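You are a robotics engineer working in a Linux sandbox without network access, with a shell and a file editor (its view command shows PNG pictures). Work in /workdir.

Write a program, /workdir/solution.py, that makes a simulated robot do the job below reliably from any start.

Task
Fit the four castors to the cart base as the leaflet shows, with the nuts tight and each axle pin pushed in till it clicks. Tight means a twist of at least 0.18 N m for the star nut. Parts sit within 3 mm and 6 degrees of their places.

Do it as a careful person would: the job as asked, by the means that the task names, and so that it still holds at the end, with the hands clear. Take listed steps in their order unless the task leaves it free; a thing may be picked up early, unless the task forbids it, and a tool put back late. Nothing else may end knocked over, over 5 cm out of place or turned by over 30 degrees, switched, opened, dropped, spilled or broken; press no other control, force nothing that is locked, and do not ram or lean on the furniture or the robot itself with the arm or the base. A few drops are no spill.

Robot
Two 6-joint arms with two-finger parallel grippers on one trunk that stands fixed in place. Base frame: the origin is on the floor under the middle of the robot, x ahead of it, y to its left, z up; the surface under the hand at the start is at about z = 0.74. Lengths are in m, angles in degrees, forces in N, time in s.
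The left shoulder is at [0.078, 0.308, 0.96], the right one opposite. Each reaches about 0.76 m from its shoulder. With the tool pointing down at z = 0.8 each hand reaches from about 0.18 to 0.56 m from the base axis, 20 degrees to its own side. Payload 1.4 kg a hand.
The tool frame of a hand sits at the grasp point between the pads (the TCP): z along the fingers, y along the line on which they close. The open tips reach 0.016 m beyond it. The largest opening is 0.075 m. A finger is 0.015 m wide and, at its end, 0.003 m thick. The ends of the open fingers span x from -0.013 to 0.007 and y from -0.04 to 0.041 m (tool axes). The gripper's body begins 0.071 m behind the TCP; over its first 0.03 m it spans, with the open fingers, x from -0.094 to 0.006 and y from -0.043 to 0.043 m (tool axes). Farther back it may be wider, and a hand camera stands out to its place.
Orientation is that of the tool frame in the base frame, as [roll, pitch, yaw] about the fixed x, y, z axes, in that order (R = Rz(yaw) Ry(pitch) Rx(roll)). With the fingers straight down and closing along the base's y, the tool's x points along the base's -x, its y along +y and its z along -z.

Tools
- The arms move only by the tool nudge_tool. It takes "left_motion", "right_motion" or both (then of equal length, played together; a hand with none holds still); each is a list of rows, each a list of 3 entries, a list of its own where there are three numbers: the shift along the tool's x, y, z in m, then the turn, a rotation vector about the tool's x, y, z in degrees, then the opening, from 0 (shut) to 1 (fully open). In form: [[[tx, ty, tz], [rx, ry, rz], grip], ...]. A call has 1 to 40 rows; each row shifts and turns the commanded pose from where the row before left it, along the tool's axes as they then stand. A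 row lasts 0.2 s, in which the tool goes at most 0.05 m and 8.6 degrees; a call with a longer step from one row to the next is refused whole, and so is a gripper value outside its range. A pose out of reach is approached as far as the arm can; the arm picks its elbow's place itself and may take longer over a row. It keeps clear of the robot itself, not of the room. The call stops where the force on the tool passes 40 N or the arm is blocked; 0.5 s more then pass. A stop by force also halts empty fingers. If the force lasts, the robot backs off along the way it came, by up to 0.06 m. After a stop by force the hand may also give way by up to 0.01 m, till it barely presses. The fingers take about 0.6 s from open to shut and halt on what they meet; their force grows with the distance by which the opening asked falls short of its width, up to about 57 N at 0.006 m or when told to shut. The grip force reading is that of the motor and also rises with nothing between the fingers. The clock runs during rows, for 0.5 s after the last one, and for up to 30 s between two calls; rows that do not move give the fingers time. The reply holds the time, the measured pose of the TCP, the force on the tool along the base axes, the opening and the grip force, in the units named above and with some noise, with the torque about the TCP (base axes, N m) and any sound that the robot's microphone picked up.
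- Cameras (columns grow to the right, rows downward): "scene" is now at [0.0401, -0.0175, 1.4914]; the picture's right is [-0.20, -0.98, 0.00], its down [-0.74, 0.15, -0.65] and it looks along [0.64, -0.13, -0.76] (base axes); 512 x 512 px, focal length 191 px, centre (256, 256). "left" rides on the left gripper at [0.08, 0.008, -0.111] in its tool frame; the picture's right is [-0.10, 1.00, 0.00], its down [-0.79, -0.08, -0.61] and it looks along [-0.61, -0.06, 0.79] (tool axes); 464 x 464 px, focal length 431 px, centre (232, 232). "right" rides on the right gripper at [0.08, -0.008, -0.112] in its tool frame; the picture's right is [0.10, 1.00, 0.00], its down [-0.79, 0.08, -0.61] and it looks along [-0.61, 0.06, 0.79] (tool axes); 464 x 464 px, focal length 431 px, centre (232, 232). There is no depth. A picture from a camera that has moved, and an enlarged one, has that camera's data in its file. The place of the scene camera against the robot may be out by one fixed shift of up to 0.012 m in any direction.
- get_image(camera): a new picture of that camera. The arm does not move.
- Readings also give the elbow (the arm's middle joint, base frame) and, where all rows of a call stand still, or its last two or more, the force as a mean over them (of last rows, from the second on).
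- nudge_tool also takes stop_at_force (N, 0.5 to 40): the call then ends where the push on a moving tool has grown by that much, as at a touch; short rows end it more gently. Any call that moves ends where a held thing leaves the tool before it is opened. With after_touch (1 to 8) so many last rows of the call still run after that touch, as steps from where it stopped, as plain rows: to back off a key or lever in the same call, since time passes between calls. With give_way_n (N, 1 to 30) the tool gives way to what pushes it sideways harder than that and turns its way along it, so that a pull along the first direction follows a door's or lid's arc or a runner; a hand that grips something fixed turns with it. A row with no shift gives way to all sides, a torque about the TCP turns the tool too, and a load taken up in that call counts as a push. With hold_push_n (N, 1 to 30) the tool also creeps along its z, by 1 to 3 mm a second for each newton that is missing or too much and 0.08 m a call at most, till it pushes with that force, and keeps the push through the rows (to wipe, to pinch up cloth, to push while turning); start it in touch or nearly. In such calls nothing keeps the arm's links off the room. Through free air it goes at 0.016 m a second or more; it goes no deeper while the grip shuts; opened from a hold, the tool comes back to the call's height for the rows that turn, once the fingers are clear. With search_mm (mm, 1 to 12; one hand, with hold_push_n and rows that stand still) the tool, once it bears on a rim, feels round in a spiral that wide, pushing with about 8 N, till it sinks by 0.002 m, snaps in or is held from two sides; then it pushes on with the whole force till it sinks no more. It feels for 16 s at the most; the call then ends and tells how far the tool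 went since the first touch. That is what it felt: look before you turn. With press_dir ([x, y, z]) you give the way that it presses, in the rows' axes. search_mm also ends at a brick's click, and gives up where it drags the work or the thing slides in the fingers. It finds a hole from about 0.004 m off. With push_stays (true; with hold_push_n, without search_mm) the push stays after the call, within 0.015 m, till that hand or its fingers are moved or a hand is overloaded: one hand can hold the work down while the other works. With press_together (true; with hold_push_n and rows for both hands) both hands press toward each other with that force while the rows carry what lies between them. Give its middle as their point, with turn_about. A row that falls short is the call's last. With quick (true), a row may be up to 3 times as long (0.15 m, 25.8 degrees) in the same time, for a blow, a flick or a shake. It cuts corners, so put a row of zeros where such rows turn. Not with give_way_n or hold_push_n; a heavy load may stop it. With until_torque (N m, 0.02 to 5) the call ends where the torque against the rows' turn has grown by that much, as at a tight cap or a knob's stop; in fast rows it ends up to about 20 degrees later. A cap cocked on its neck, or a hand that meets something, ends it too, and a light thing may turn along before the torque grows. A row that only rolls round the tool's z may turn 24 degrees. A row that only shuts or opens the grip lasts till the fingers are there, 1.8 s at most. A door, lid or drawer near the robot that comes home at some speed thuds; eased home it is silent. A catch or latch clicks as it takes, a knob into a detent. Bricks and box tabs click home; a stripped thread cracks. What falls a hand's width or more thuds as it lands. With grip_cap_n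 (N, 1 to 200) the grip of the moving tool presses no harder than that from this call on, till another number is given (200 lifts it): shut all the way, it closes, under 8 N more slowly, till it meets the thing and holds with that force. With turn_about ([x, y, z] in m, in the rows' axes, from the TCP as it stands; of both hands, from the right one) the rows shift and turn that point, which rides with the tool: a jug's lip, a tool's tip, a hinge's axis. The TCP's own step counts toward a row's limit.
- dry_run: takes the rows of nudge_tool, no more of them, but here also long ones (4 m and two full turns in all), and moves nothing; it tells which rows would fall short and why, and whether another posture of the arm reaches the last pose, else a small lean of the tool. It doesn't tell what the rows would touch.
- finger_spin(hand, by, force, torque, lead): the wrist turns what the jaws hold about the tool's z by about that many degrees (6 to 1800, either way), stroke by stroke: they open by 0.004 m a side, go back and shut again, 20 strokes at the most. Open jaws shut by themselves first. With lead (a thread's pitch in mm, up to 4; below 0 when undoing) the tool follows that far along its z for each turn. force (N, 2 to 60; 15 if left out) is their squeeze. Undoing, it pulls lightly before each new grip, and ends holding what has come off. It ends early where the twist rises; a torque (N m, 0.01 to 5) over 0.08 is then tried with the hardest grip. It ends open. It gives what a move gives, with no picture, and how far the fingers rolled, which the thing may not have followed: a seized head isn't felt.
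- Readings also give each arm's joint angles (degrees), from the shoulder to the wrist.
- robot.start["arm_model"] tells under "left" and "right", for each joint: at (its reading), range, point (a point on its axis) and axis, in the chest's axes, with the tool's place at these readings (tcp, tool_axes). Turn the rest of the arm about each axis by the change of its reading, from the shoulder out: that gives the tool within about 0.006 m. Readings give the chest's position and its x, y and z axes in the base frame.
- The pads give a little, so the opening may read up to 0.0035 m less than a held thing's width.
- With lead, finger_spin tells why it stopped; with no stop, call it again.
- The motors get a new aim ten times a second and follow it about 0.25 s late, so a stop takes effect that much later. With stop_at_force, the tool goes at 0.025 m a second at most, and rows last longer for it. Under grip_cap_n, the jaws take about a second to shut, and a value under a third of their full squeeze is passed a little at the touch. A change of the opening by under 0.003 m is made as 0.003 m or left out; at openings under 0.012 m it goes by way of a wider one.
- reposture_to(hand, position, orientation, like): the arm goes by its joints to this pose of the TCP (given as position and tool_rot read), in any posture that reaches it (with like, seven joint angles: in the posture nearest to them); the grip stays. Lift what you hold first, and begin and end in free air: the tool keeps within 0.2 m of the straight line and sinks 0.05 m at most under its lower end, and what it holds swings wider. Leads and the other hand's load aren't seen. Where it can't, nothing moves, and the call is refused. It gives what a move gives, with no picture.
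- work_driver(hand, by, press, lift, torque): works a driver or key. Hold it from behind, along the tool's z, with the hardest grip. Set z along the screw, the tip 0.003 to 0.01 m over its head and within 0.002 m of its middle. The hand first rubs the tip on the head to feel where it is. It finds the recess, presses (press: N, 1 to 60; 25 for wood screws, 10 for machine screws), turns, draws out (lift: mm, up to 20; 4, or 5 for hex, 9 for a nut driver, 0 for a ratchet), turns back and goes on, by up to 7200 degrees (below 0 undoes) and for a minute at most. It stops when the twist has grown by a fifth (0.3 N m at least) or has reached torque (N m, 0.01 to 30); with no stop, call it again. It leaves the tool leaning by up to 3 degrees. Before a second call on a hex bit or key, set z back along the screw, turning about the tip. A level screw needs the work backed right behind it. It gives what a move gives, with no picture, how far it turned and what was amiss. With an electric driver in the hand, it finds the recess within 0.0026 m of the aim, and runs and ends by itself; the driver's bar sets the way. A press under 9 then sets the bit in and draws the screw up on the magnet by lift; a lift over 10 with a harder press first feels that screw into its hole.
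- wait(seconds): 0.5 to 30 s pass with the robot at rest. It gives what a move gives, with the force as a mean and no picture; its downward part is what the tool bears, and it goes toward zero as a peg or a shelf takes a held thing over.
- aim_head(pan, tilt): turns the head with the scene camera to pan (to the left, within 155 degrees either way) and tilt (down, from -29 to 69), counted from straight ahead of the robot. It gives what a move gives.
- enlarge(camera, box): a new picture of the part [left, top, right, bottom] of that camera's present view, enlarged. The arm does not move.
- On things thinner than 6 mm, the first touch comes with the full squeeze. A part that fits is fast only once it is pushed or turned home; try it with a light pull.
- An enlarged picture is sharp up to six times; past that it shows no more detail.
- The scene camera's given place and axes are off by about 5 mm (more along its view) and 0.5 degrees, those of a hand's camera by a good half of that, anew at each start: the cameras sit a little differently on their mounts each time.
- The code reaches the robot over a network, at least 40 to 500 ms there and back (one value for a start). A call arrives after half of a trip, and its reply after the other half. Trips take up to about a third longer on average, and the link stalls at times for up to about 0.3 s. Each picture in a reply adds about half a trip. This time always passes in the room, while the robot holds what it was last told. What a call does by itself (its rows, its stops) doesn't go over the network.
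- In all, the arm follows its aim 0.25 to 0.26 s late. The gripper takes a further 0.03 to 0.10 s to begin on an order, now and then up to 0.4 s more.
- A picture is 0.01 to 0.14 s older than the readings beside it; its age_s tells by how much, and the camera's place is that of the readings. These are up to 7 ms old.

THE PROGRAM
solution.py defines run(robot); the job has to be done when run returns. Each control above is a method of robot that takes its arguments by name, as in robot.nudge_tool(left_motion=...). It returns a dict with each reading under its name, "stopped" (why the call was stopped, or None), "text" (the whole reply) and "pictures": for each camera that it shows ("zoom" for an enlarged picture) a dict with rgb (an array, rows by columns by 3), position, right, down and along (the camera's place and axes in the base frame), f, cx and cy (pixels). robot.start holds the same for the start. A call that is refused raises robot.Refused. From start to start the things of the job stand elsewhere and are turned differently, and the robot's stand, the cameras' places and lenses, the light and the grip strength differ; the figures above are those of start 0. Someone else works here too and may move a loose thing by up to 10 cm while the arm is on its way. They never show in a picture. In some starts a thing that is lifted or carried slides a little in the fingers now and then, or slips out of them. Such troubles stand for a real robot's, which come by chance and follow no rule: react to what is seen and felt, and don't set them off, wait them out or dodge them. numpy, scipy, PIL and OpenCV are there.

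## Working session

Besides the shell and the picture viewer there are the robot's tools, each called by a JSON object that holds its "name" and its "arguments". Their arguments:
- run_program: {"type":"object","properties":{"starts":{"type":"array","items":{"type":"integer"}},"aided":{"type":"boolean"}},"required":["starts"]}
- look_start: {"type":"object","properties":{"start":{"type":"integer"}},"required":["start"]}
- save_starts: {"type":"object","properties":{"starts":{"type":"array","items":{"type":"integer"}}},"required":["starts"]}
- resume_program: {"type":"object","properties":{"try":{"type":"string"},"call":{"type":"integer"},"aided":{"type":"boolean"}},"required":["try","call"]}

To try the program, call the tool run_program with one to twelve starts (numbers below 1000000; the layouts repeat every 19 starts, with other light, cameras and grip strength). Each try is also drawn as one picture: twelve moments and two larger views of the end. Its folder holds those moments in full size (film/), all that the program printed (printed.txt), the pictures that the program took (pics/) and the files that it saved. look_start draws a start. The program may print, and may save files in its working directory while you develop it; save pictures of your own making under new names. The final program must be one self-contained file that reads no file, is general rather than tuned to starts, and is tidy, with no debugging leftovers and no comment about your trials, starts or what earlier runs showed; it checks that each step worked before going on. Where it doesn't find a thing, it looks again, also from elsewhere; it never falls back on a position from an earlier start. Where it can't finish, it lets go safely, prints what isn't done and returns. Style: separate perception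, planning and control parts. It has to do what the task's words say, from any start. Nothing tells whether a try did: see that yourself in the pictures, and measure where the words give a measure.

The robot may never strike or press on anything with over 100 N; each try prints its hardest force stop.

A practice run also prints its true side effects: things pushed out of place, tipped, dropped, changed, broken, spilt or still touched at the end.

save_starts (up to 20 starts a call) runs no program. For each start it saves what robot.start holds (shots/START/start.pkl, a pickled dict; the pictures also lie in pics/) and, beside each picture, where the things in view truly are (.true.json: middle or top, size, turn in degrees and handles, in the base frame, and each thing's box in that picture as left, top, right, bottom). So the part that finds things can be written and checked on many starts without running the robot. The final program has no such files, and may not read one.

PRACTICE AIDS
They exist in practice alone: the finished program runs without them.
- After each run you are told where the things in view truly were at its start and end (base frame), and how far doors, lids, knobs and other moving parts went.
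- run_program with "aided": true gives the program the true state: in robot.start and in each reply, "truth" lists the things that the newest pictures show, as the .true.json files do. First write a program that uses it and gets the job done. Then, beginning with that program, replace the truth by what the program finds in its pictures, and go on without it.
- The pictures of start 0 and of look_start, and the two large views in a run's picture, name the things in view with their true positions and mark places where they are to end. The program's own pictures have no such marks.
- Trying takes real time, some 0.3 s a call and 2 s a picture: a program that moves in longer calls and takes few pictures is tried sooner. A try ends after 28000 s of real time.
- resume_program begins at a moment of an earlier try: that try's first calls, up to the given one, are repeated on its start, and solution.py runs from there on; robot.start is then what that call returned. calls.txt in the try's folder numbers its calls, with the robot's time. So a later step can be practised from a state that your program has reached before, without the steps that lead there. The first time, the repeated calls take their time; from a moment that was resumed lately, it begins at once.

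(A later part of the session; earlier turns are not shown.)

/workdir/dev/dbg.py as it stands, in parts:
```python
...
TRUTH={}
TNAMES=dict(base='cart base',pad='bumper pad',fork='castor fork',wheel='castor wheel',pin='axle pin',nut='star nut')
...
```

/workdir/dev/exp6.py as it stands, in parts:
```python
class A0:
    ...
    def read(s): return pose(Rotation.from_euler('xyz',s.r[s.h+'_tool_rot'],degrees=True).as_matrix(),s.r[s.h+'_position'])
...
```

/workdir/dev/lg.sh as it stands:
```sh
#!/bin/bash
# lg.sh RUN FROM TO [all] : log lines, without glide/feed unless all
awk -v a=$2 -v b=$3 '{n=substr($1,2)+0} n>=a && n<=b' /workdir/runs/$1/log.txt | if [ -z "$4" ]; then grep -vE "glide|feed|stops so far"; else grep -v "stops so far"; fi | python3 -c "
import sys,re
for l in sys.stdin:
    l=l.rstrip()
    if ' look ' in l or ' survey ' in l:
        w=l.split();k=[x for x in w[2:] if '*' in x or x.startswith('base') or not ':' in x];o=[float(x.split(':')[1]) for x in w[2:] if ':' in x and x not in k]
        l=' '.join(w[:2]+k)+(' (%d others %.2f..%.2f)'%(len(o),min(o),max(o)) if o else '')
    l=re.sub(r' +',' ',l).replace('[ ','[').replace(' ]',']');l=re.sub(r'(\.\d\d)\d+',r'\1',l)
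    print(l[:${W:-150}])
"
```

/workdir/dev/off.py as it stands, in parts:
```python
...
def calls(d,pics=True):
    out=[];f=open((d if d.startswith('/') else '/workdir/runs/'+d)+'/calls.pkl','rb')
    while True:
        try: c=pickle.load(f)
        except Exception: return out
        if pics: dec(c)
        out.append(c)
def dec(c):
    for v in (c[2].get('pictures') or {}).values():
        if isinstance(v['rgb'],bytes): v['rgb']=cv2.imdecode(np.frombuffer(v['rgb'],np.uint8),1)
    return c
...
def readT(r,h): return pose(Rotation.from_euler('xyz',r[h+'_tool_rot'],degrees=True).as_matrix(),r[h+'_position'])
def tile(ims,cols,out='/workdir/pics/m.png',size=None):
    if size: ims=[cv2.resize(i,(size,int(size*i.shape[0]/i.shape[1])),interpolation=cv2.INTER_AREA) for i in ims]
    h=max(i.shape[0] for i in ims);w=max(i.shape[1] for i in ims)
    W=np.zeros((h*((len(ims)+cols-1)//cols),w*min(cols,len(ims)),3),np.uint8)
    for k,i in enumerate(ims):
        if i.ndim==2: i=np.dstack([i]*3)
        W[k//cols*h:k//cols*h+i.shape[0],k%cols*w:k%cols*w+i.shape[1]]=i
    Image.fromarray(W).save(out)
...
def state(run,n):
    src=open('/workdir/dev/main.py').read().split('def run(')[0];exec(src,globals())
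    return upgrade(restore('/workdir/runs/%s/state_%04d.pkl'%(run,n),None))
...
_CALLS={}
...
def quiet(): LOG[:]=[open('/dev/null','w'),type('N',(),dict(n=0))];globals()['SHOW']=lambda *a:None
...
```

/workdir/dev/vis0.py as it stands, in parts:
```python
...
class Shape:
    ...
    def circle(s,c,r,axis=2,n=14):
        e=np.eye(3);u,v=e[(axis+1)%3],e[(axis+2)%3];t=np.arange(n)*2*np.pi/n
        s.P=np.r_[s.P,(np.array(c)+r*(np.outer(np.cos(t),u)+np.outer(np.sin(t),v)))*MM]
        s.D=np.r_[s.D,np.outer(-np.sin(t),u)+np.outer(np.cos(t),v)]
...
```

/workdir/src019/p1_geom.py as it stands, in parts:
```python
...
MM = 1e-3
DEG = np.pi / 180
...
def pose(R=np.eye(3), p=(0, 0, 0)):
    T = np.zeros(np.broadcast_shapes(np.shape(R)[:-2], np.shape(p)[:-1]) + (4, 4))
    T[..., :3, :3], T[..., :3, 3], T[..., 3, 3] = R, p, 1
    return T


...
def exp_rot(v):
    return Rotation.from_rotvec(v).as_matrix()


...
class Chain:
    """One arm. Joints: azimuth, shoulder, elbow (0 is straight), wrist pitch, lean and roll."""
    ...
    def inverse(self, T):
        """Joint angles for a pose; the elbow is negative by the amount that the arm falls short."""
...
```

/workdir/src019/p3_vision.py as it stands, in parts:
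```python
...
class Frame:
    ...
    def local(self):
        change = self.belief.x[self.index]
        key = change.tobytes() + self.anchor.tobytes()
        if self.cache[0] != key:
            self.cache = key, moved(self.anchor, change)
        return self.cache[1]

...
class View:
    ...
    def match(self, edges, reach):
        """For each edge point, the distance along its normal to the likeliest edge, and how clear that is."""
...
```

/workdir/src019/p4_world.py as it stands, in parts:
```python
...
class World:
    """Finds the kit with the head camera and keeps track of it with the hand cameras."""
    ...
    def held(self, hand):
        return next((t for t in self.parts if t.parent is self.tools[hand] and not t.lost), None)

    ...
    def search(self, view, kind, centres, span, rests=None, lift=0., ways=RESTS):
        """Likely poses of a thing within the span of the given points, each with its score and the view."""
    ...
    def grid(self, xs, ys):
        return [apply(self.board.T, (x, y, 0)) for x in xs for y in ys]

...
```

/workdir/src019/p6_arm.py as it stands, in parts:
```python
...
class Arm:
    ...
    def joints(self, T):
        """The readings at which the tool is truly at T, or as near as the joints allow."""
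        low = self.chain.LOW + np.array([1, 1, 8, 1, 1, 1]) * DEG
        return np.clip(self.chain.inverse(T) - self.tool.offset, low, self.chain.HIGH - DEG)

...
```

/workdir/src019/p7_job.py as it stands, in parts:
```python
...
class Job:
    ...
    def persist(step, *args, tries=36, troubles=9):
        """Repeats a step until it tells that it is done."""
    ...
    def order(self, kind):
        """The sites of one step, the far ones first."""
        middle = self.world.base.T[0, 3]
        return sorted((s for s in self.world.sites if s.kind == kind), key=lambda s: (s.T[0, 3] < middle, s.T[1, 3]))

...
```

View /workdir/pics/m.png

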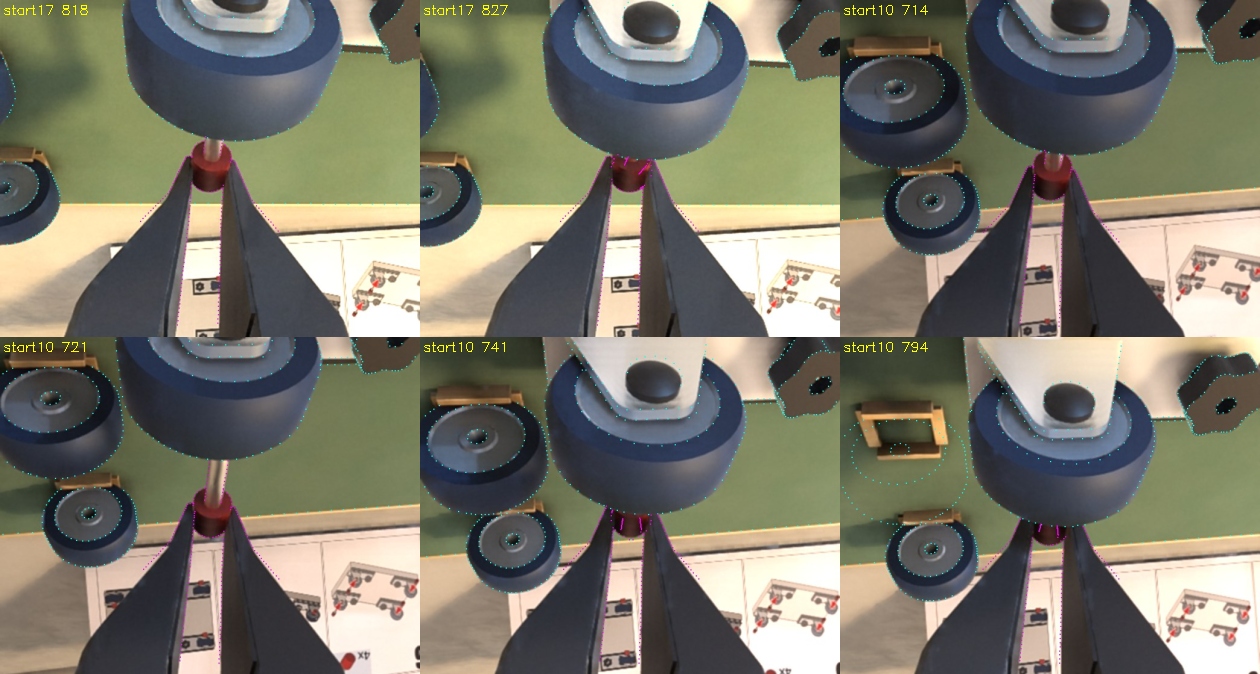

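```bash
cd /workdir && cat > /tmp/t.py <<'EOF'
import re,glob
for f in sorted(glob.glob('/workdir/runs/019_*/log.txt')):
    L=open(f).read().split('\n');site=''
    for i,l in enumerate(L):
        if '===== pin' in l: site='R' if float(l.split('[')[2].split()[0])>.45 else 'L'
        if 'gate pin' in l:
            fe=[]
            for m in L[i+1:]:
                if ' feed ' in m: fe.append(m)
                elif 'entered' in m or 'gate' in m: break
            if not fe: continue
            g=[float(x) for x in re.findall(r'-?\d+\.?\d*',l.split('aim')[1])]
            if g[4]>3 or abs(g[3])>4: continue
            e=[float(x) for x in re.findall(r'-?\d+\.\d*',fe[-1].split('feed')[1])]
            print(f.split('start')[1][:2].strip('/'),site,l.split()[0],'yz %.1f %.1f'%(g[2],g[3]),'tb',g[5:],'left %.0f'%e[1],'dz %.1f pitch %.1f'%(e[6],e[8]))
EOF
python3 /tmp/t.py
```

```text
10 R [714] yz 0.9 0.4 tb [-0.5, 0.6, 1.6] left 18 dz 3.4 pitch -2.6
10 R [732] yz 0.3 -1.4 tb [-1.1, 0.1, 1.5] left 11 dz 1.4 pitch -2.6
10 R [782] yz -0.4 -1.0 tb [1.5, 1.7, -1.0] left 4 dz 2.9 pitch -2.8
10 R [836] yz 1.2 -0.5 tb [1.7, 1.5, -1.5] left 4 dz 3.3 pitch -2.6
10 R [889] yz 0.2 -0.2 tb [-0.9, 0.2, 2.3] left 17 dz 2.8 pitch -2.5
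10 R [907] yz 2.1 -0.9 tb [-0.4, -0.0, 2.0] left 16 dz 2.8 pitch -2.9
10 R [926] yz 0.6 1.2 tb [-1.0, 0.5, 1.9] left 16 dz 3.6 pitch -3.2
10 R [945] yz 0.5 0.4 tb [-0.6, 0.3, 1.6] left 17 dz 3.6 pitch -2.8
10 R [963] yz 0.9 -2.1 tb [-0.9, -0.3, 2.2] left 10 dz 2.0 pitch -2.6
10 R [1029] yz -0.0 -1.2 tb [1.0, 1.1, 0.3] left 4 dz 1.1 pitch -2.9
10 L [1080] yz 0.2 -0.2 tb [201.1, -255.7, 0.3] left 12 dz 1.5 pitch 2.3
10 L [1100] yz 1.3 3.6 tb [199.3, -257.8, -3.7] left 13 dz 5.1 pitch 1.6
10 L [1119] yz 1.9 4.0 tb [198.0, -258.4, -4.0] left 14 dz 2.3 pitch 1.6
10 L [1137] yz -0.6 0.2 tb [200.6, -255.9, -0.3] left 4 dz -0.7 pitch 2.0
10 L [1160] yz 1.3 -1.6 tb [199.7, -257.8, 1.6] left 12 dz 1.8 pitch 1.5
10 L [1229] yz -0.1 0.1 tb [199.4, -256.6, -0.1] left 6 dz 0.3 pitch 2.7
10 L [1251] yz -0.0 -1.4 tb [199.9, -256.4, 1.4] left 4 dz 1.3 pitch 2.5
10 L [1274] yz 0.1 0.9 tb [198.8, -256.5, -1.0] left 4 dz -1.1 pitch 2.4
10 L [1296] yz -0.1 1.3 tb [198.4, -256.5, -1.4] left 5 dz 0.1 pitch 2.5
10 L [1318] yz -1.1 -1.9 tb [197.7, -255.5, 1.7] left 12 dz 2.0 pitch 2.0
10 L [1337] yz 1.1 2.1 tb [201.3, -257.8, -2.2] left 4 dz -1.7 pitch 3.1
10 L [1390] yz 0.4 -0.1 tb [199.5, -257.1, 0.0] left 6 dz 0.4 pitch 3.0
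10 L [1412] yz 0.5 -0.7 tb [198.4, -257.1, 0.6] left 12 dz 0.8 pitch 2.5
10 L [1432] yz -1.1 1.5 tb [200.0, -255.7, -1.6] left 5 dz -0.5 pitch 2.7
10 L [1455] yz -0.9 0.9 tb [197.8, -255.8, -1.0] left 5 dz -0.2 pitch 2.1
10 L [1477] yz -0.7 -2.5 tb [197.7, -256.0, 2.4] left 13 dz 2.0 pitch 2.8
10 L [1497] yz 1.3 2.5 tb [198.9, -258.0, -2.5] left 4 dz -1.9 pitch 2.9
17 R [768] yz -0.7 -0.7 tb [-0.8, -0.7, 0.6] left 11 dz 0.9 pitch -2.2
17 R [818] yz 0.1 -0.2 tb [-0.2, -0.8, 0.2] left 10 dz 1.0 pitch -2.0
17 R [868] yz 0.2 -1.9 tb [-0.8, -0.7, 0.9] left 11 dz 0.2 pitch -1.8
17 R [918] yz 1.5 0.2 tb [-0.0, -0.7, 0.9] left 15 dz 1.1 pitch -2.5
17 R [991] yz -0.6 -0.3 tb [-0.3, -0.7, -0.6] left 8 dz 1.5 pitch -2.2
17 R [1042] yz 0.1 -0.4 tb [0.6, -0.3, -0.5] left 5 dz 2.9 pitch -2.8
17 R [1095] yz 0.9 -1.8 tb [0.0, -0.7, -1.2] left 5 dz 2.3 pitch -2.5
17 L [1146] yz 0.8 0.0 tb [198.2, -256.2, -0.0] left 3 dz 0.7 pitch 2.2
18 R [806] yz 5.4 -0.2 tb [4.3, 3.8, -11.8] left 8 dz 13.2 pitch -1.8
18 R [863] yz 0.2 -0.1 tb [-0.1, -0.6, 0.3] left 16 dz 1.5 pitch -2.5
18 R [965] yz -0.1 -0.6 tb [-104.0, 35.5, -35.2] left 19 dz 2.8 pitch -3.1
18 R [983] yz 2.6 -0.3 tb [-105.3, 38.2, -35.5] left 19 dz 3.4 pitch -2.8
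18 R [1001] yz 2.8 1.9 tb [-104.8, 38.3, -37.7] left 19 dz 4.2 pitch -2.9
18 R [1019] yz 4.5 -0.3 tb [-105.1, 40.0, -35.5] left 19 dz 3.6 pitch -3.0
18 R [1037] yz 3.1 -2.4 tb [-105.1, 38.7, -33.4] left 19 dz 3.9 pitch -3.2
18 R [1055] yz 2.8 3.1 tb [-104.9, 38.4, -38.9] left 19 dz 4.1 pitch -3.4
18 R [1098] yz 0.1 -0.8 tb [-103.2, 35.8, -35.0] left 10 dz 0.4 pitch -2.9
18 R [1158] yz 4.2 -1.1 tb [-105.3, 39.6, -34.9] left 15 dz 5.2 pitch -1.3
18 R [1202] yz 0.2 0.6 tb [-105.9, 35.8, -36.4] left 17 dz 2.5 pitch -2.9
18 R [1221] yz 1.9 -0.7 tb [-105.7, 37.4, -35.1] left 17 dz 5.2 pitch -2.8
18 R [1240] yz 1.6 1.1 tb [-105.8, 37.1, -36.9] left 17 dz 3.8 pitch -2.8
18 R [1259] yz 2.0 0.2 tb [-104.9, 37.5, -36.0] left 16 dz 4.2 pitch -2.5
18 L [1480] yz -0.4 0.5 tb [131.2, -213.5, -36.6] left 2 dz -0.2 pitch 2.3
19 R [836] yz 2.5 -0.2 tb [-2.9, -1.5, 2.4] left 18 dz 3.5 pitch -2.9
19 R [854] yz 1.3 -0.3 tb [-1.9, -1.7, 2.5] left 18 dz 4.0 pitch -3.0
19 R [872] yz 2.0 1.2 tb [-2.0, -2.0, 2.9] left 19 dz 3.1 pitch -3.1
19 R [890] yz 0.4 0.3 tb [-1.9, -1.5, 3.0] left 19 dz 3.3 pitch -3.2
19 R [908] yz 1.6 -1.9 tb [-1.9, -1.5, 3.1] left 19 dz 3.3 pitch -3.2
19 R [926] yz 2.2 2.5 tb [-3.0, -1.7, 3.7] left 19 dz 3.3 pitch -3.2
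19 R [974] yz 0.7 0.0 tb [-2.9, -1.2, 2.2] left 19 dz 4.5 pitch -2.9
19 R [992] yz 3.0 -0.7 tb [-3.0, -1.9, 1.9] left 19 dz 5.0 pitch -2.8
19 R [1173] yz 1.6 -0.4 tb [-154.6, 147.3, -35.4] left 16 dz 1.6 pitch -2.5
21 R [826] yz -0.9 0.4 tb [32.1, -1.9, -62.3] left 9 dz 1.7 pitch -2.6
21 R [876] yz -0.7 -0.8 tb [32.5, -1.6, -61.1] left 6 dz 4.4 pitch -2.6
21 R [1094] yz -0.9 -1.9 tb [30.8, -2.0, -60.2] left 4 dz 7.2 pitch -0.6
21 R [1250] yz 1.3 -0.8 tb [32.1, -0.1, -61.2] left 11 dz 7.1 pitch -1.3
3 R [772] yz 1.0 -0.1 tb [-1.9, -1.2, 1.2] left 16 dz 1.1 pitch -2.9
3 R [790] yz 1.9 -0.8 tb [-1.5, -0.3, 0.9] left 10 dz 2.9 pitch -3.2
3 R [840] yz 2.1 -1.3 tb [-1.8, -1.0, -1.6] left 16 dz 2.8 pitch -2.7
3 R [899] yz 0.1 0.4 tb [0.0, -0.9, -0.3] left 9 dz 2.6 pitch -2.5
3 R [951] yz 1.5 -0.4 tb [0.7, -0.1, -0.5] left 6 dz 3.1 pitch -2.5
4 R [728] yz 0.4 0.6 tb [-2.0, -1.3, 0.5] left 16 dz 1.6 pitch -2.7
4 R [747] yz 1.9 -0.6 tb [-1.9, -1.0, -0.3] left 9 dz 2.7 pitch -2.6
4 R [858] yz 0.9 -0.1 tb [-0.6, -1.5, 1.1] left 14 dz 1.3 pitch -2.8
4 R [896] yz 4.6 1.1 tb [1.4, -0.9, -1.1] left 14 dz 4.2 pitch -2.5
4 R [915] yz 3.6 1.0 tb [1.6, -0.8, -1.1] left 4 dz 3.4 pitch -1.4
4 R [967] yz 1.4 0.4 tb [0.1, -1.1, -0.3] left 5 dz 2.2 pitch -2.6
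4 R [1018] yz -0.3 -0.6 tb [0.9, -0.8, -1.3] left 3 dz 3.3 pitch -3.0
4 R [1099] yz -0.6 0.1 tb [-143.7, -242.1, -48.0] left 15 dz 0.6 pitch -2.5
4 R [1118] yz 2.0 -1.3 tb [-144.5, -239.7, -46.6] left 17 dz 2.6 pitch -3.0
4 R [1306] yz 0.2 -0.6 tb [-144.2, -241.1, -47.2] left 8 dz 1.2 pitch -2.5
4 R [1355] yz 0.1 -0.1 tb [-143.2, -241.3, -47.8] left 5 dz 0.5 pitch -2.3
4 R [1408] yz 3.3 -0.2 tb [-144.4, -238.3, -47.6] left 15 dz 2.3 pitch -2.6
5 R [672] yz 1.2 -0.5 tb [-1.5, -0.6, 1.7] left 16 dz 1.9 pitch -3.2
5 R [691] yz 3.9 -1.6 tb [-1.6, -0.9, 0.8] left 18 dz 3.7 pitch -2.8
5 R [710] yz 2.3 1.0 tb [-1.6, -0.4, 1.1] left 17 dz 4.0 pitch -2.8
5 R [728] yz 2.4 -1.2 tb [-1.5, -0.4, 1.4] left 18 dz 2.6 pitch -2.6
5 R [746] yz 2.1 -2.7 tb [-1.3, -0.6, 0.9] left 17 dz 3.6 pitch -3.0
5 R [764] yz 0.5 2.0 tb [-1.4, -0.2, 1.1] left 17 dz 3.7 pitch -3.0
5 R [808] yz 1.6 -0.8 tb [-1.0, -0.0, 0.9] left 17 dz 3.1 pitch -2.6
5 R [826] yz 1.9 -0.9 tb [-1.7, -0.7, 1.1] left 17 dz 4.4 pitch -3.1
5 R [844] yz 2.7 0.9 tb [-1.8, -0.9, 1.3] left 17 dz 3.9 pitch -2.4
5 R [862] yz 2.5 -0.3 tb [-1.3, -0.1, 1.5] left 17 dz 3.0 pitch -2.9
6 R [772] yz 1.1 -2.7 tb [-3.6, -1.2, 5.8] left 20 dz -4.3 pitch -3.3
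6 R [790] yz 2.7 -0.7 tb [-4.5, -0.9, 4.8] left 21 dz 4.3 pitch -3.5
6 R [808] yz 3.3 2.0 tb [-4.5, -1.4, 5.1] left 21 dz 3.7 pitch -3.6
6 R [826] yz 1.9 -0.5 tb [-4.2, -0.8, 4.7] left 20 dz 3.0 pitch -3.4
6 R [844] yz 2.2 -2.4 tb [-4.0, -0.4, 4.6] left 20 dz 3.8 pitch -3.9
6 R [862] yz 2.4 2.6 tb [-4.0, -1.3, 4.5] left 20 dz 3.6 pitch -3.8
6 R [1093] yz 1.9 3.5 tb [1.3, 0.1, -2.6] left 15 dz -1.9 pitch 0.1
6 R [1132] yz 3.9 -3.0 tb [] left 3 dz 13.5 pitch -1.6
6 R [1186] yz 2.6 -2.6 tb [] left 12 dz 8.7 pitch -1.3
6 R [1261] yz 2.3 -0.6 tb [] left 20 dz 3.5 pitch -1.5
8 R [792] yz 1.9 -0.7 tb [-0.8, 0.5, 0.7] left 17 dz 1.4 pitch -2.9
8 R [810] yz 0.3 -2.7 tb [5.1, 0.9, -9.5] left 9 dz 7.9 pitch -1.3
```

```bash
cd /workdir; cat > /tmp/t.py <<'EOF'
exec(open('/workdir/dev/off.py').read())
import re
for s in (3,4,5,6,10,17,19):
    C=calls('019_start%d'%s,False);out=[]
    for l in open('runs/019_start%d/log.txt'%s):
        if 'entered pin' in l:
            n=int(l.split(']')[0][1:]);tr=[t for t in C[n][2].get('truth',[]) if t['name']=='axle pin' and t['centre'][2]>.8]
            out.append('%d:%s'%(n,tr[0]['tilt'] if tr else '?'))
    print(s,' '.join(out))
print(C[836][2]['truth'][:3])
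EOF
python3 /tmp/t.py; (python3 dev/replay.py 019_start19 930 > /tmp/r19.txt 2>&1 &); python3 dev/replay.py 019_start6 800; sleep 20; cat /tmp/r19.txt
```

```text
3 779:86 799:86 847:79 859:? 909:85 962:84 1015:69
4 736:82 757:84 812:85 866:88 885:83 904:83 927:84 978:85 1030:84 1107:? 1126:? 1153:? 1204:? 1223:? 1243:? 1316:? 1366:? 1416:? 1435:? 1455:? 1475:? 1495:?
5 680:88 699:89 717:88 735:89 753:89 771:89 815:89 833:89 851:89 869:89 889:90
6 779:95 797:92 815:91 833:91 851:91 869:91 936:? 960:? 1008:? 1062:79 1082:77 1102:84 1121:79 1145:? 1195:? 1268:? 1286:? 1309:?
10 721:89 741:89 794:85 847:84 896:90 915:90 934:89 952:90 973:91 991:76 1040:89 1089:90 1108:90 1126:90 1149:90 1169:90 1188:90 1240:90 1263:90 1285:90 1307:90 1326:90 1349:90 1401:90 1421:90 1444:90 1466:90 1486:90 1509:90
17 777:89 827:88 877:89 926:88 951:62 1001:87 1054:84 1106:84 1158:90
19 843:90 861:90 879:91 897:91 915:91 933:91 981:90 999:89 1017:89 1040:85 1180:? 1201:? 1251:?
[{'name': 'cart base', 'centre': [0.426, -0.1, 0.773], 'size': [0.304, 0.204, 0.049], 'yaw': -91.0, 'tilt': 0, 'foot_top_z': [0.749, 0.798]}, {'name': 'bumper pad', 'centre': [0.502, -0.199, 0.779], 'size': [0.104, 0.05, 0.008], 'yaw': 89.0, 'tilt': 0, 'foot_top_z': [0.775, 0.783]}, {'name': 'castor fork', 'centre': [0.503, -0.203, 0.805], 'size': [0.104, 0.044, 0.036], 'yaw': 89.0, 'tilt': 90, 'foot_top_z': [0.783, 0.827]}]
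end at 287 nudge_tool get_image
cpu 92
```

```bash
cd /workdir && cat > dev/rep.py <<'EOF'
"""import after off.py: Player(run,n) feeds recorded replies from call n+1 on"""
class Done(BaseException): pass
class Player:
    Refused=Exception
    def __init__(s,run,n,last=10**9):
        if run not in _CALLS: _CALLS.clear();_CALLS[run]=calls(run,False)
        s.C=_CALLS[run];s.n=n;s.last=last;s.start=s.C[0][2]
    def next(s,name):
        s.n+=1
        if s.n>=len(s.C) or s.n>s.last or s.C[s.n][0]!=name: raise Done()
        r=dict(s.C[s.n][2]);TRUTH['t']=r.get('truth') or TRUTH.get('t')
        if r.get('pictures'): r['pictures']={a:dict(b) for a,b in r['pictures'].items()};dec((0,0,r))
        return r
    def __getattr__(s,name): return lambda **k: s.next(name)
def ckpts(run): return sorted(int(f[-8:-4]) for f in glob.glob('/workdir/runs/%s/state_*'%run))
def marks(run,what): return [int(l.split(']')[0][1:]) for l in open('/workdir/runs/%s/log.txt'%run) if what in l]
def resume(run,n,last=10**9):
    job=state(run,n);R=Player(run,n,last);job.world.robot=R
    for a in job.arms.values(): a.robot=R
    return job,R
def terr(t):
    c=[np.array(x['centre'])-t.middle for x in TRUTH['t'] if x['name']==TNAMES[t.kind]]
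    return min(c,key=np.linalg.norm)/MM if c else np.full(3,np.nan)
EOF
cat > /tmp/t.py <<'EOF'
exec(open('/workdir/dev/off.py').read());exec(open('/workdir/dev/rep.py').read())
quiet();np.set_printoptions(precision=1)
look0=World.look
def look(W,hand,gap,sought=None):
    h=W.held(hand);b=h and h.local[:3,3]/MM
    s=look0(W,hand,gap,sought);p=h or J.chosen
    print(R.n,'held %s->%s'%(b,h.local[:3,3]/MM) if h else 'loose','sc %.2f sw %.1f%%'%(s.get(p,-1),100*W.belief.x[p.swell][0]),'pin',terr(p),'base',terr(W.base),'fork',terr(site.parent))
    return s
World.look=look
for s,last in ((19,860),(6,775),(17,770)):
    run='019_start%d'%s;n=marks(run,'===== pin')[0];J,R=resume(run,n,last);site=J.order('pin')[0];print('==',s)
    try: J.persist(J.advance,site)
    except Done: pass
EOF
python3 /tmp/t.py
```

```text
== 19
786 loose sc 0.60 sw 0.1% pin [-1.  -6.7  2.5] base [ 4.9 -6.8  1.2] fork [ 3.5 -7.9  1.8]
791 loose sc 0.61 sw 0.1% pin [-1.  -6.4  2.5] base [ 4.9 -6.8  1.2] fork [ 3.4 -7.9  1.7]
797 held [-5.7  0.  14.7]->[-5.5  0.3 15.1] sc 0.52 sw -0.1% pin [-1.2 -6.9  3.7] base [ 5.  -6.5  1.2] fork [ 3.7 -7.4  1.7]
799 held [-5.5  0.3 15.1]->[-5.9  0.2 14.6] sc 0.68 sw 0.0% pin [ 1.4 -5.8  2.3] base [ 4.8 -6.8  1.2] fork [ 3.  -8.1  1.8]
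811 loose sc 0.65 sw -0.3% pin [ 2.  -6.6  2.2] base [ 4.7 -7.   1.2] fork [ 3.  -8.3  1.8]
813 loose sc 0.58 sw -0.6% pin [ 1.7 -6.9  2.3] base [ 4.7 -7.   1.2] fork [ 2.9 -8.3  1.8]
818 loose sc 0.59 sw -0.1% pin [ 3.3 -9.2  4.3] base [ 4.5 -6.9  1.2] fork [ 2.8 -8.1  1.8]
824 held [ 8.4  0.  13.5]->[ 8.2  0.2 13.1] sc 0.53 sw 0.1% pin [ 4.  -8.5  4.8] base [ 4.7 -7.1  1.2] fork [ 2.9 -8.3  1.8]
827 held [ 8.2  0.2 13.1]->[ 8.1  0.3 13.2] sc 0.53 sw -0.0% pin [-0.2 -9.1  5.8] base [ 4.7 -7.1  1.2] fork [ 3.  -8.3  1.9]
832 held [ 8.1  0.3 13.2]->[ 8.   0.3 13.3] sc 0.59 sw -0.1% pin [ 0.8 -9.6  4.7] base [ 4.8 -6.7  1.2] fork [ 3.3 -7.8  1.9]
836 held [ 8.   0.3 13.3]->[ 8.   0.3 13.4] sc 0.61 sw -0.1% pin [ 0.4 -9.4  4.2] base [ 5.  -6.6  1.2] fork [ 3.3 -7.8  1.9]
843 held [ 8.   0.3 13.4]->[ 8.   0.3 13.5] sc 0.62 sw -0.2% pin [ 0.5 -9.6  4.7] base [ 4.9 -6.6  1.2] fork [ 2.3 -7.8  1.9]
845 held [ 8.   0.3 13.5]->[ 7.9  0.3 13.6] sc 0.59 sw -0.2% pin [-0.4 -9.5  4.7] base [ 4.9 -6.6  1.2] fork [ 2.3 -7.8  1.9]
850 held [ 7.9  0.3 13.6]->[ 7.9  0.4 13.7] sc 0.61 sw -0.3% pin [ 0.1 -9.6  5.3] base [ 4.9 -6.6  1.3] fork [ 2.3 -7.7  1.9]
854 held [ 7.9  0.4 13.7]->[ 7.9  0.4 13.7] sc 0.62 sw -0.3% pin [ 0.4 -9.5  4.4] base [ 5.1 -6.6  1.3] fork [ 2.3 -7.8  1.9]
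== 6
723 loose sc 0.59 sw -0.1% pin [13.1  1.9 -0.3] base [12.9  1.6 -1.6] fork [13.3  1.7 -0.8]
728 loose sc 0.60 sw -0.2% pin [13.2  1.7 -0.4] base [12.9  1.7 -1.7] fork [13.4  1.7 -0.9]
734 held [-7.3  0.  14.3]->[-6.2  0.2 14.4] sc 0.50 sw -0.0% pin [14.4  1.3  2.2] base [13.   2.  -1.7] fork [13.6  2.2 -0.9]
736 held [-6.2  0.2 14.4]->[-7.9  0.6 15.9] sc 0.49 sw -0.1% pin [14.   0.4  2.9] base [12.8  1.9 -1.7] fork [13.6  2.3 -0.9]
748 loose sc 0.55 sw -0.8% pin [12.   1.7 -0.5] base [12.7  1.9 -1.7] fork [13.4  2.2 -0.9]
750 loose sc 0.55 sw -0.8% pin [12.6  1.5 -0.5] base [12.6  1.6 -1.6] fork [12.8  1.5 -0.8]
755 loose sc 0.50 sw -0.2% pin [13.1  1.4 -0.4] base [12.8  1.6 -1.6] fork [13.   1.5 -0.8]
761 held [ 8.3  0.  11.1]->[ 7.5  0.  10.9] sc 0.49 sw -0.1% pin [12.3  1.8 -0.9] base [12.5  1.8 -1.6] fork [12.6  1.6 -0.8]
763 held [ 7.5  0.  10.9]->[ 6.1  0.4 13.1] sc 0.54 sw -0.1% pin [10.2  2.1  2.5] base [12.5  2.4 -1.6] fork [12.8  2.4 -0.8]
768 held [ 6.1  0.4 13.1]->[ 5.1  0.7 15.5] sc 0.50 sw -0.1% pin [9.8 0.8 4.9] base [13.   2.5 -1.6] fork [13.   2.2 -0.8]
772 held [ 5.1  0.7 15.5]->[ 5.   0.7 15.5] sc 0.59 sw -0.1% pin [9.5 1.  5. ] base [13.3  2.6 -1.6] fork [13.1  2.2 -0.8]
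== 17
719 loose sc 0.75 sw 0.6% pin [-0.7 -2.9  1.1] base [ 3.  -4.1 -0.5] fork [ 1.4 -4.5  0.3]
724 loose sc 0.72 sw 0.6% pin [-0.8 -2.8  1.1] base [ 3.  -4.  -0.5] fork [ 1.4 -4.4  0.3]
730 held [-4.7  0.  14.8]->[-4.2  0.1 15.1] sc 0.62 sw -0.0% pin [-1.8 -3.   2. ] base [ 2.9 -4.  -0.5] fork [ 1.3 -4.4  0.3]
732 held [-4.2  0.1 15.1]->[-4.2  0.1 15.1] sc 0.63 sw 0.0% pin [ 0.2 -2.3  2.7] base [ 2.9 -4.  -0.5] fork [ 1.4 -4.4  0.3]
744 loose sc 0.65 sw -0.3% pin [-0.1 -3.9  1. ] base [ 3.  -4.  -0.5] fork [ 1.4 -4.4  0.3]
746 loose sc 0.69 sw -0.4% pin [-0.6 -3.3  1.2] base [ 2.9 -3.8 -0.3] fork [ 1.4 -4.1  0.5]
751 loose sc 0.71 sw -0.5% pin [-0.5 -3.3  1.2] base [ 2.9 -3.8 -0.3] fork [ 1.4 -4.2  0.5]
757 held [ 9.4  0.  10.9]->[ 9.8  0.1 11.4] sc 0.62 sw -0.2% pin [-0.7 -3.3  1. ] base [ 2.9 -3.9 -0.4] fork [ 1.4 -4.2  0.5]
759 held [ 9.8  0.1 11.4]->[ 9.9  0.2 11.3] sc 0.67 sw -0.2% pin [ 0.6 -4.8  1.9] base [ 2.8 -3.4 -0.3] fork [ 1.4 -3.6  0.5]
764 held [ 9.9  0.2 11.3]->[ 9.8  0.1 11.4] sc 0.74 sw -0.2% pin [ 0.7 -4.7  1.3] base [ 3.6 -3.1 -0.3] fork [ 1.7 -3.7  0.5]
768 held [ 9.8  0.1 11.4]->[ 9.8  0.1 11.4] sc 0.71 sw -0.2% pin [ 0.9 -4.4  1.1] base [ 3.7 -3.  -0.3] fork [ 1.7 -3.7  0.5]
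```

```bash
cd /workdir && cat > dev/joints.py <<'EOF'
"""import after off.py: series(run,hand) -> n, aim q, read q, rows, gap"""
def series(run,hand):
    C=calls(run,False);ch=Chain(C[0][2],hand);aim=readT(C[0][2],hand);out=[]
    for n,(name,kw,r,_) in enumerate(C):
        if name!='nudge_tool': continue
        rows=kw.get(hand+'_motion')
        if not rows: continue
        for t,w,g in rows: aim=aim@pose(exp_rot(np.array(w)*DEG),t)
        T=readT(r,hand);st=bool(r['stopped'] or 'now the measured' in r['text'] or 'out of reach' in r['text'])
        if st: aim=T
        out.append((n,ch.inverse(aim)/DEG,ch.inverse(T)/DEG,len(rows),r[hand+'_finger_gap'],st))
    return out
EOF
cat > /tmp/t.py <<'EOF'
exec(open('/workdir/dev/off.py').read());exec(open('/workdir/dev/joints.py').read())
import matplotlib;matplotlib.use('Agg');import matplotlib.pyplot as plt
fig,ax=plt.subplots(3,6,figsize=(15,7))
for i,s in enumerate((5,19,10)):
    run='019_start%d'%s;S=series(run,'right')
    gl=set(int(l.split(']')[0][1:]) for l in open('runs/%s/log.txt'%run) if ' glide ' in l)
    D=np.array([np.r_[b[2]-a[2],b[1]-b[2],b[0] in gl,b[0]] for a,b in zip(S,S[1:]) if not b[5] and b[0] in gl])
    for j in range(6):
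        ax[i,j].scatter(np.clip(D[:,j],-1.5,1.5),D[:,6+j],s=5,c=D[:,-1]);ax[i,j].set_ylim(-1.8,1.8);ax[i,j].grid()
plt.tight_layout();plt.savefig('pics/m.png',dpi=85)
EOF
python3 /tmp/t.py
```

```text
Traceback (most recent call last):
  File "/tmp/t.py", line 2, in <module>
    import matplotlib;matplotlib.use('Agg');import matplotlib.pyplot as plt
    ^^^^^^^^^^^^^^^^^
ModuleNotFoundError: No module named 'matplotlib'
```

View /workdir/pics/m.png

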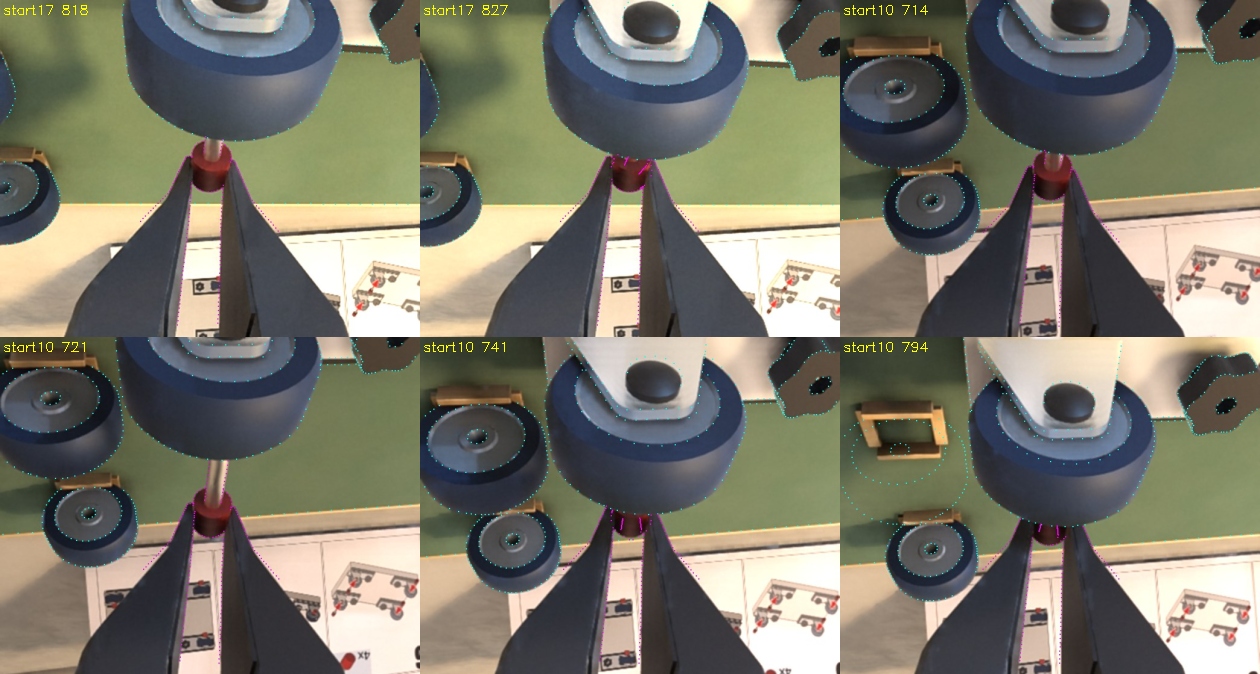

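```bash
cd /workdir && cat >> dev/joints.py <<'EOF'
def scatter(x,y,c,xl,yl,w=210,h=190):
    im=np.full((h,w,3),255,np.uint8);px=lambda v:int((np.clip(v,-xl,xl)/xl*.48+.5)*w);py=lambda v:int((.5-np.clip(v,-yl,yl)/yl*.48)*h)
    for g in np.arange(-yl,yl+.01,.5): im[py(g)]=200 if abs(g)>.01 else 100
    im[:,px(0)]=100;im[:,0]=0;im[0]=0
    cols=cv2.applyColorMap((255*(c-c.min())/(np.ptp(c)+1e-9)).astype(np.uint8)[None],cv2.COLORMAP_JET)[0]
    for a,b,k in zip(x,y,cols): cv2.circle(im,(px(a),py(b)),1,tuple(int(v) for v in k),-1)
    return im
EOF
cat > /tmp/t.py <<'EOF'
exec(open('/workdir/dev/off.py').read());exec(open('/workdir/dev/joints.py').read())
ims=[]
for i,s in enumerate((5,19,10)):
    run='019_start%d'%s;S=series(run,'right')
    gl=set(int(l.split(']')[0][1:]) for l in open('runs/%s/log.txt'%run) if ' glide ' in l)
    D=np.array([np.r_[b[2]-a[2],b[1]-b[2],b[0]] for a,b in zip(S,S[1:]) if not b[5] and b[0] in gl])
    ims+=[scatter(D[:,j],D[:,6+j],D[:,-1],1.5,1.5) for j in range(6)]
tile(ims,6)
EOF
python3 /tmp/t.py
```

```text
(no output)
```

View /workdir/pics/m.png

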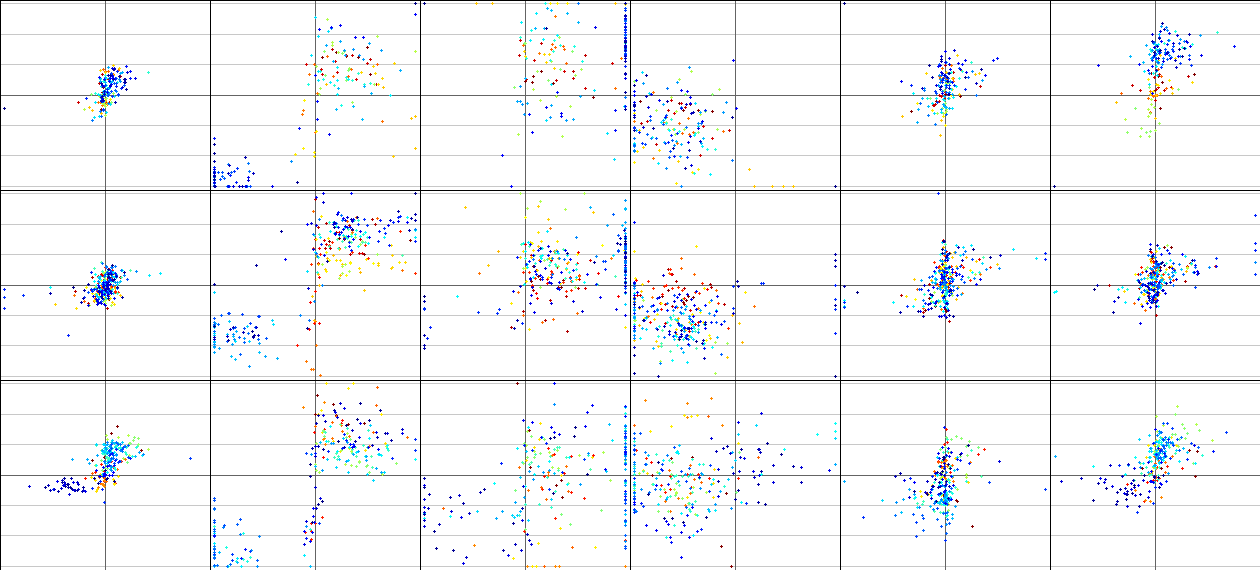

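```bash
cd /workdir && cat > dev/ov.py <<'EOF'
"""ov.py RUNPREFIX [upto-kind]: calls per site and troubles"""
import re,glob,sys
stop=sys.argv[2] if len(sys.argv)>2 else None
for f in sorted(glob.glob('/workdir/runs/%s*/log.txt'%sys.argv[1])):
    out=[];last=None;n=0
    for l in open(f):
        m=re.match(r'\[(\d+)\] (.*)',l)
        if not m: continue
        n,t=int(m[1]),m[2]
        if t.startswith('====='):
            k=t.split()[1]
            if last: out.append('%d'%(n-last))
            if k==stop: last=None;break
            out.append('|'+k[0]+k[-1] if not out or k!=kk else '');last=n;kk=k
        elif t.startswith('TROUBLE'): out.append('<%d %s>'%(n,re.sub(r'\b(the|is|it|was|a) ','',t[8:])[:34]))
        elif t.startswith('FAILED'): out.append('FAILED')
        elif t.startswith('HEARD stopped') and ('force' in t[:90] or 'blocked' in t[:90]): out.append('<%d %s>'%(n,re.search(r'\d+ N|blocked',t)[0]))
        elif t.startswith('HEARD') and re.search(r'thud|crack|left the|slip',t): out.append('<%d %s>'%(n,re.search(r'thud|crack|left the|slip',t)[0]))
        elif t.startswith(('grab','unload')): out.append('(%d %s)'%(n,t.split()[0]))
        elif t.startswith('survey') and not t.endswith('[]'): out.append('(%d lost %s)'%(n,t.split('lost')[1].strip()))
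    if last: out.append('%d'%(n-last))
    print(f.split('/')[-2][9:]+':',' '.join(o for o in out if o)[:int(sys.argv[3]) if len(sys.argv)>3 else 900])
EOF
python3 dev/ov.py 019 pin
```

```text
10: |pd 63 45 |fk 85 44 |nt 141 120 |wl 44 74
17: |pd 68 46 |fk 68 45 |nt (319 unload) 191 154 |wl 44 54
18: |pd 155 44 |fk 67 44 |nt 157 117 |wl 49 55
19: |pd 211 46 |fk 46 45 |nt (397 grab) (397 grab) (397 grab) (410 unload) (421 grab) (434 unload) 182 115 |wl 44 48
21: |pd 50 46 |fk 44 43 |nt (232 grab) (232 grab) (232 grab) (232 grab) (232 grab) (232 grab) (232 grab) (232 grab) (232 grab) (232 grab) (232 grab) (232 grab) (234 grab) (262 grab) (276 unload) (301 grab) 219 (449 grab) (449 grab) (449 grab) (449 grab) (449 grab) (449 grab) (449 grab) (449 grab) (449 grab) (449 grab) (449 grab) (449 grab) (452 grab) (479 grab) 149 |wl 43 45
3: |pd 69 <133 left the> <133 hand stopped on its way> <134 pad slipped out> 71 |fk <202 fingers did not get hold of fork> <216 fingers did not get hold of fork> <232 fingers did not get hold of fork> <248 fingers did not get hold of fork> <264 fingers did not get hold of fork> <278 fingers did not get hold of fork> 128 57 |nt 113 137 |wl 44 53
4: |pd 69 62 |fk 66 46 |nt <305 left the> <305 hand stopped on its way> <306 nut slipped out> (311 lost ['nut']) 137 121 |wl <562 left the> <562 hand stopped on its way> <563 wheel slipped out> 73 55
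5: |pd 89 48 |fk 66 46 |nt (298 grab) 113 118 |wl 43 51
6: |pd 68 <131 left the> <131 hand stopped on its way> <132 pad slipped out> 124 |fk 52 47 |nt 133 154 |wl 44 52
8: |pd 68 186 |fk 69 46 |nt 112 115 |wl 45 53
```

```bash
cd /workdir && F="pick|drop|gate|entered|TROUBLE|HEARD|placed|gripped|held|hover|grab|unload|adopt"; W=120 dev/lg.sh 019_start3 185 290 | grep -E "$F" | head -14; echo; W=120 dev/lg.sh 019_start19 40 262 | grep -E "$F" | head -40; echo;  W=120 dev/lg.sh 019_start21 228 345 | grep -E "$F" | grep -v "inf None" | head -24
```

```text
[188] pick fork [0.39 0.17 0.77] (1, -1) start 2.9 total 5.0 right grip 6 30 0
[190] hover change [-0.42 -1.47 -0.49 -0.01 0.03 0.48]
[199] gripped fork gap 32.0 short 2.7
[202] TROUBLE the fingers did not get hold of the fork
[202] pick fork [0.39 0.17 0.77] (1, -1) start 3.8 total 6.1 right grip 6 30 0
[204] hover change [-4.98 -8.17 -0.08 -0.01 -0. 1.25]
[213] gripped fork gap 31.9 short 3.3
[216] TROUBLE the fingers did not get hold of the fork
[216] pick fork [0.38 0.16 0.77] (1, -1) start 4.6 total 5.4 right grip 5 15 0
[218] hover change [-6.93 -10.78 -0.19 0. -0.01 -0.01]
[218] pick fork [0.37 0.15 0.77] (1, -1) start 3.9 total 4.7 right grip 5 15 0
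[220] hover change [0.24 0.39 -0.02 0. 0. 0.14]
[229] gripped fork gap 31.7 short -2.2
[232] TROUBLE the fingers did not get hold of the fork

[47] pick pad [0.36 0.29 0.75] (1, -1) start 0.1 total 6.1 left grip 2 10 62
[50] hover change [0.39 2.79 -0.08 -0.15 -0.02 -0.32]
[59] gripped pad gap 48.9 short 0.7
[61] held pad 0.66 gap 49.0 vs grip [-2.19 0. 1.08 0.19 -0.19 0.27]
[61] drop pad 6.1 61 [0.42 0.01]
[76] pick pad [0.42 0.01 0.78] (1, -1) start 0.0 total 0.1 right grip 2 10 0
[79] hover change [-2.48 -3.14 -0.4 -0.01 -0.06 -0.09]
[88] gripped pad gap 48.9 short 2.1
[90] held pad 0.73 gap 49.0 vs grip [0.68 0. 0.69 -0.2 0.05 -0.09]
[90] drop pad 0.1 0 [0.5 -0.19]
[101] gate pad aim 0.0 [0.14 -0.21 25.78] 0.4 true-belief [-1.8 -3.9 -0.]
[114] entered pad left 23.3 [-0.15 0.56 23.35] 0.4 true-belief [-1.2 -3.7 0.4]
[127] entered pad left 23.2 [0.2 0.27 23.17] 0.7 true-belief [-1.5 -4.1 0.6]
[138] gate pad aim 0.0 [-0.15 -0.32 24.39] 0.3 true-belief [-1.1 -4.8 -0.6]
[151] entered pad left 23.9 [0.23 0.4 23.88] 0.3 true-belief [-1.4 -4.2 -0.1]
[163] entered pad left 24.4 [-0.27 1.04 24.4] 0.4 true-belief [-0.8 -3.7 -0.6]
[174] gate pad aim 0.0 [0.72 -3.21 30.22] 1.0 true-belief [-1. -3.7 -0.5]
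[188] entered pad left 24.2 [-1.39 3.49 24.17] 1.0 true-belief [-1.5 -3.6 -0.4]
[200] entered pad left 24.3 [-0.43 0.17 24.27] 0.6 true-belief [-0.7 -4.5 -0.5]
[201] drop pad 6.0 15 [0.38 -0.09]
[219] pick pad [0.38 -0.09 0.78] (1, -1) start 0.0 total 0.0 right grip 2 10 0
[221] hover change [0. -0.68 -0.04 -0.05 -0.01 -0.17]
[230] gripped pad gap 48.9 short 1.1
[232] held pad 0.73 gap 48.9 vs grip [-1.68 0.07 1.28 -0.16 -0.4 -0.07]
[232] drop pad 0.0 0 [0.5 -0.19]
[243] gate pad aim 0.0 [-0.58 0.35 25.05] 0.2 true-belief [-1.8 -1.6 0.8]
[255] entered pad left 0.3 [-0.26 0.58 0.29] 0.2 true-belief [-1.5 -1.8 0.6]
[258] placed pad 0.65 [-0.23 0.43 0.38] 0.2
[258] pick pad [0.46 0.31 0.75] (-1, 1) start 0.0 total 0.1 left grip 2 10 0
[261] hover change [1.27 -1.01 -0.05 -0.02 0. 0.07]

[234] grab nut [0.39 -0.37 0.75] 0.7 ('right', 12, 0.02) [1.51 0. 6.5 0.]
[237] adopt nut 1 0 [0.43 0.43 0.32 0.24 0.23 0.16 0.]
[237] hover change [0.3 0.64 0.78 1.85 0.94 0.15]
[242] adopt nut 1 0 [0.41 0.37 0.18 0.15 0.14 0.11 0.08]
[246] gripped nut gap 23.8 short -0.5
[248] held nut 0.55 gap 23.8 vs grip [2.37 -0.13 10.11 0.61 -8.34 -0.13]
[248] drop nut 6.8 7 [0.43 -0.]
[262] grab nut [0.43 -0. 0.78] 0.7 ('left', 12, 0.02) [1.92 0. 6.5 0.]
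[265] hover change [-0.5 -0.13 -0.08 -0.02 -0.04 -0.]
[274] gripped nut gap 24.0 short 1.9
[276] held nut 0.31 gap 24.0 vs grip [18.88 -0.24 5.32 1.87 50.04 -0.4]
[276] unload 2.3 [0.43 0.05 0.78] [8.23 44.78 171.77 81.77]
[294] adopt nut 1 1 [0.19 0.34 0.15 0.21 0.06 0. 0.]
[299] adopt nut 1 0 [0.73 0.43 0.29 0.27 0.25 0.14 0.17]
[301] grab nut [0.43 0.06 0.79] 0.7 ('left', 12, 0.02) [1.32 2. 6.5 0.]
[303] hover change [-0.01 0.28 0.08 0.08 -0.19 0.25]
[312] gripped nut gap 26.6 short 0.2
[314] held nut 0.70 gap 26.6 vs grip [-6.02 0.07 9.1 0.12 -51. -0.02]
[314] drop nut 6.8 0 [0.51 0.03]
[325] gate nut aim 0.0 [-0.01 0.5 16.28] 0.5 true-belief [-59.8 -390.7 -53.]
[332] entered nut left 1.3 [-0.18 -0.42 7.7] 2.2 true-belief [-59.8 -389.8 -44.4]
[335] placed nut 0.75 [0.2 -0.16 6.87] 0.5
```

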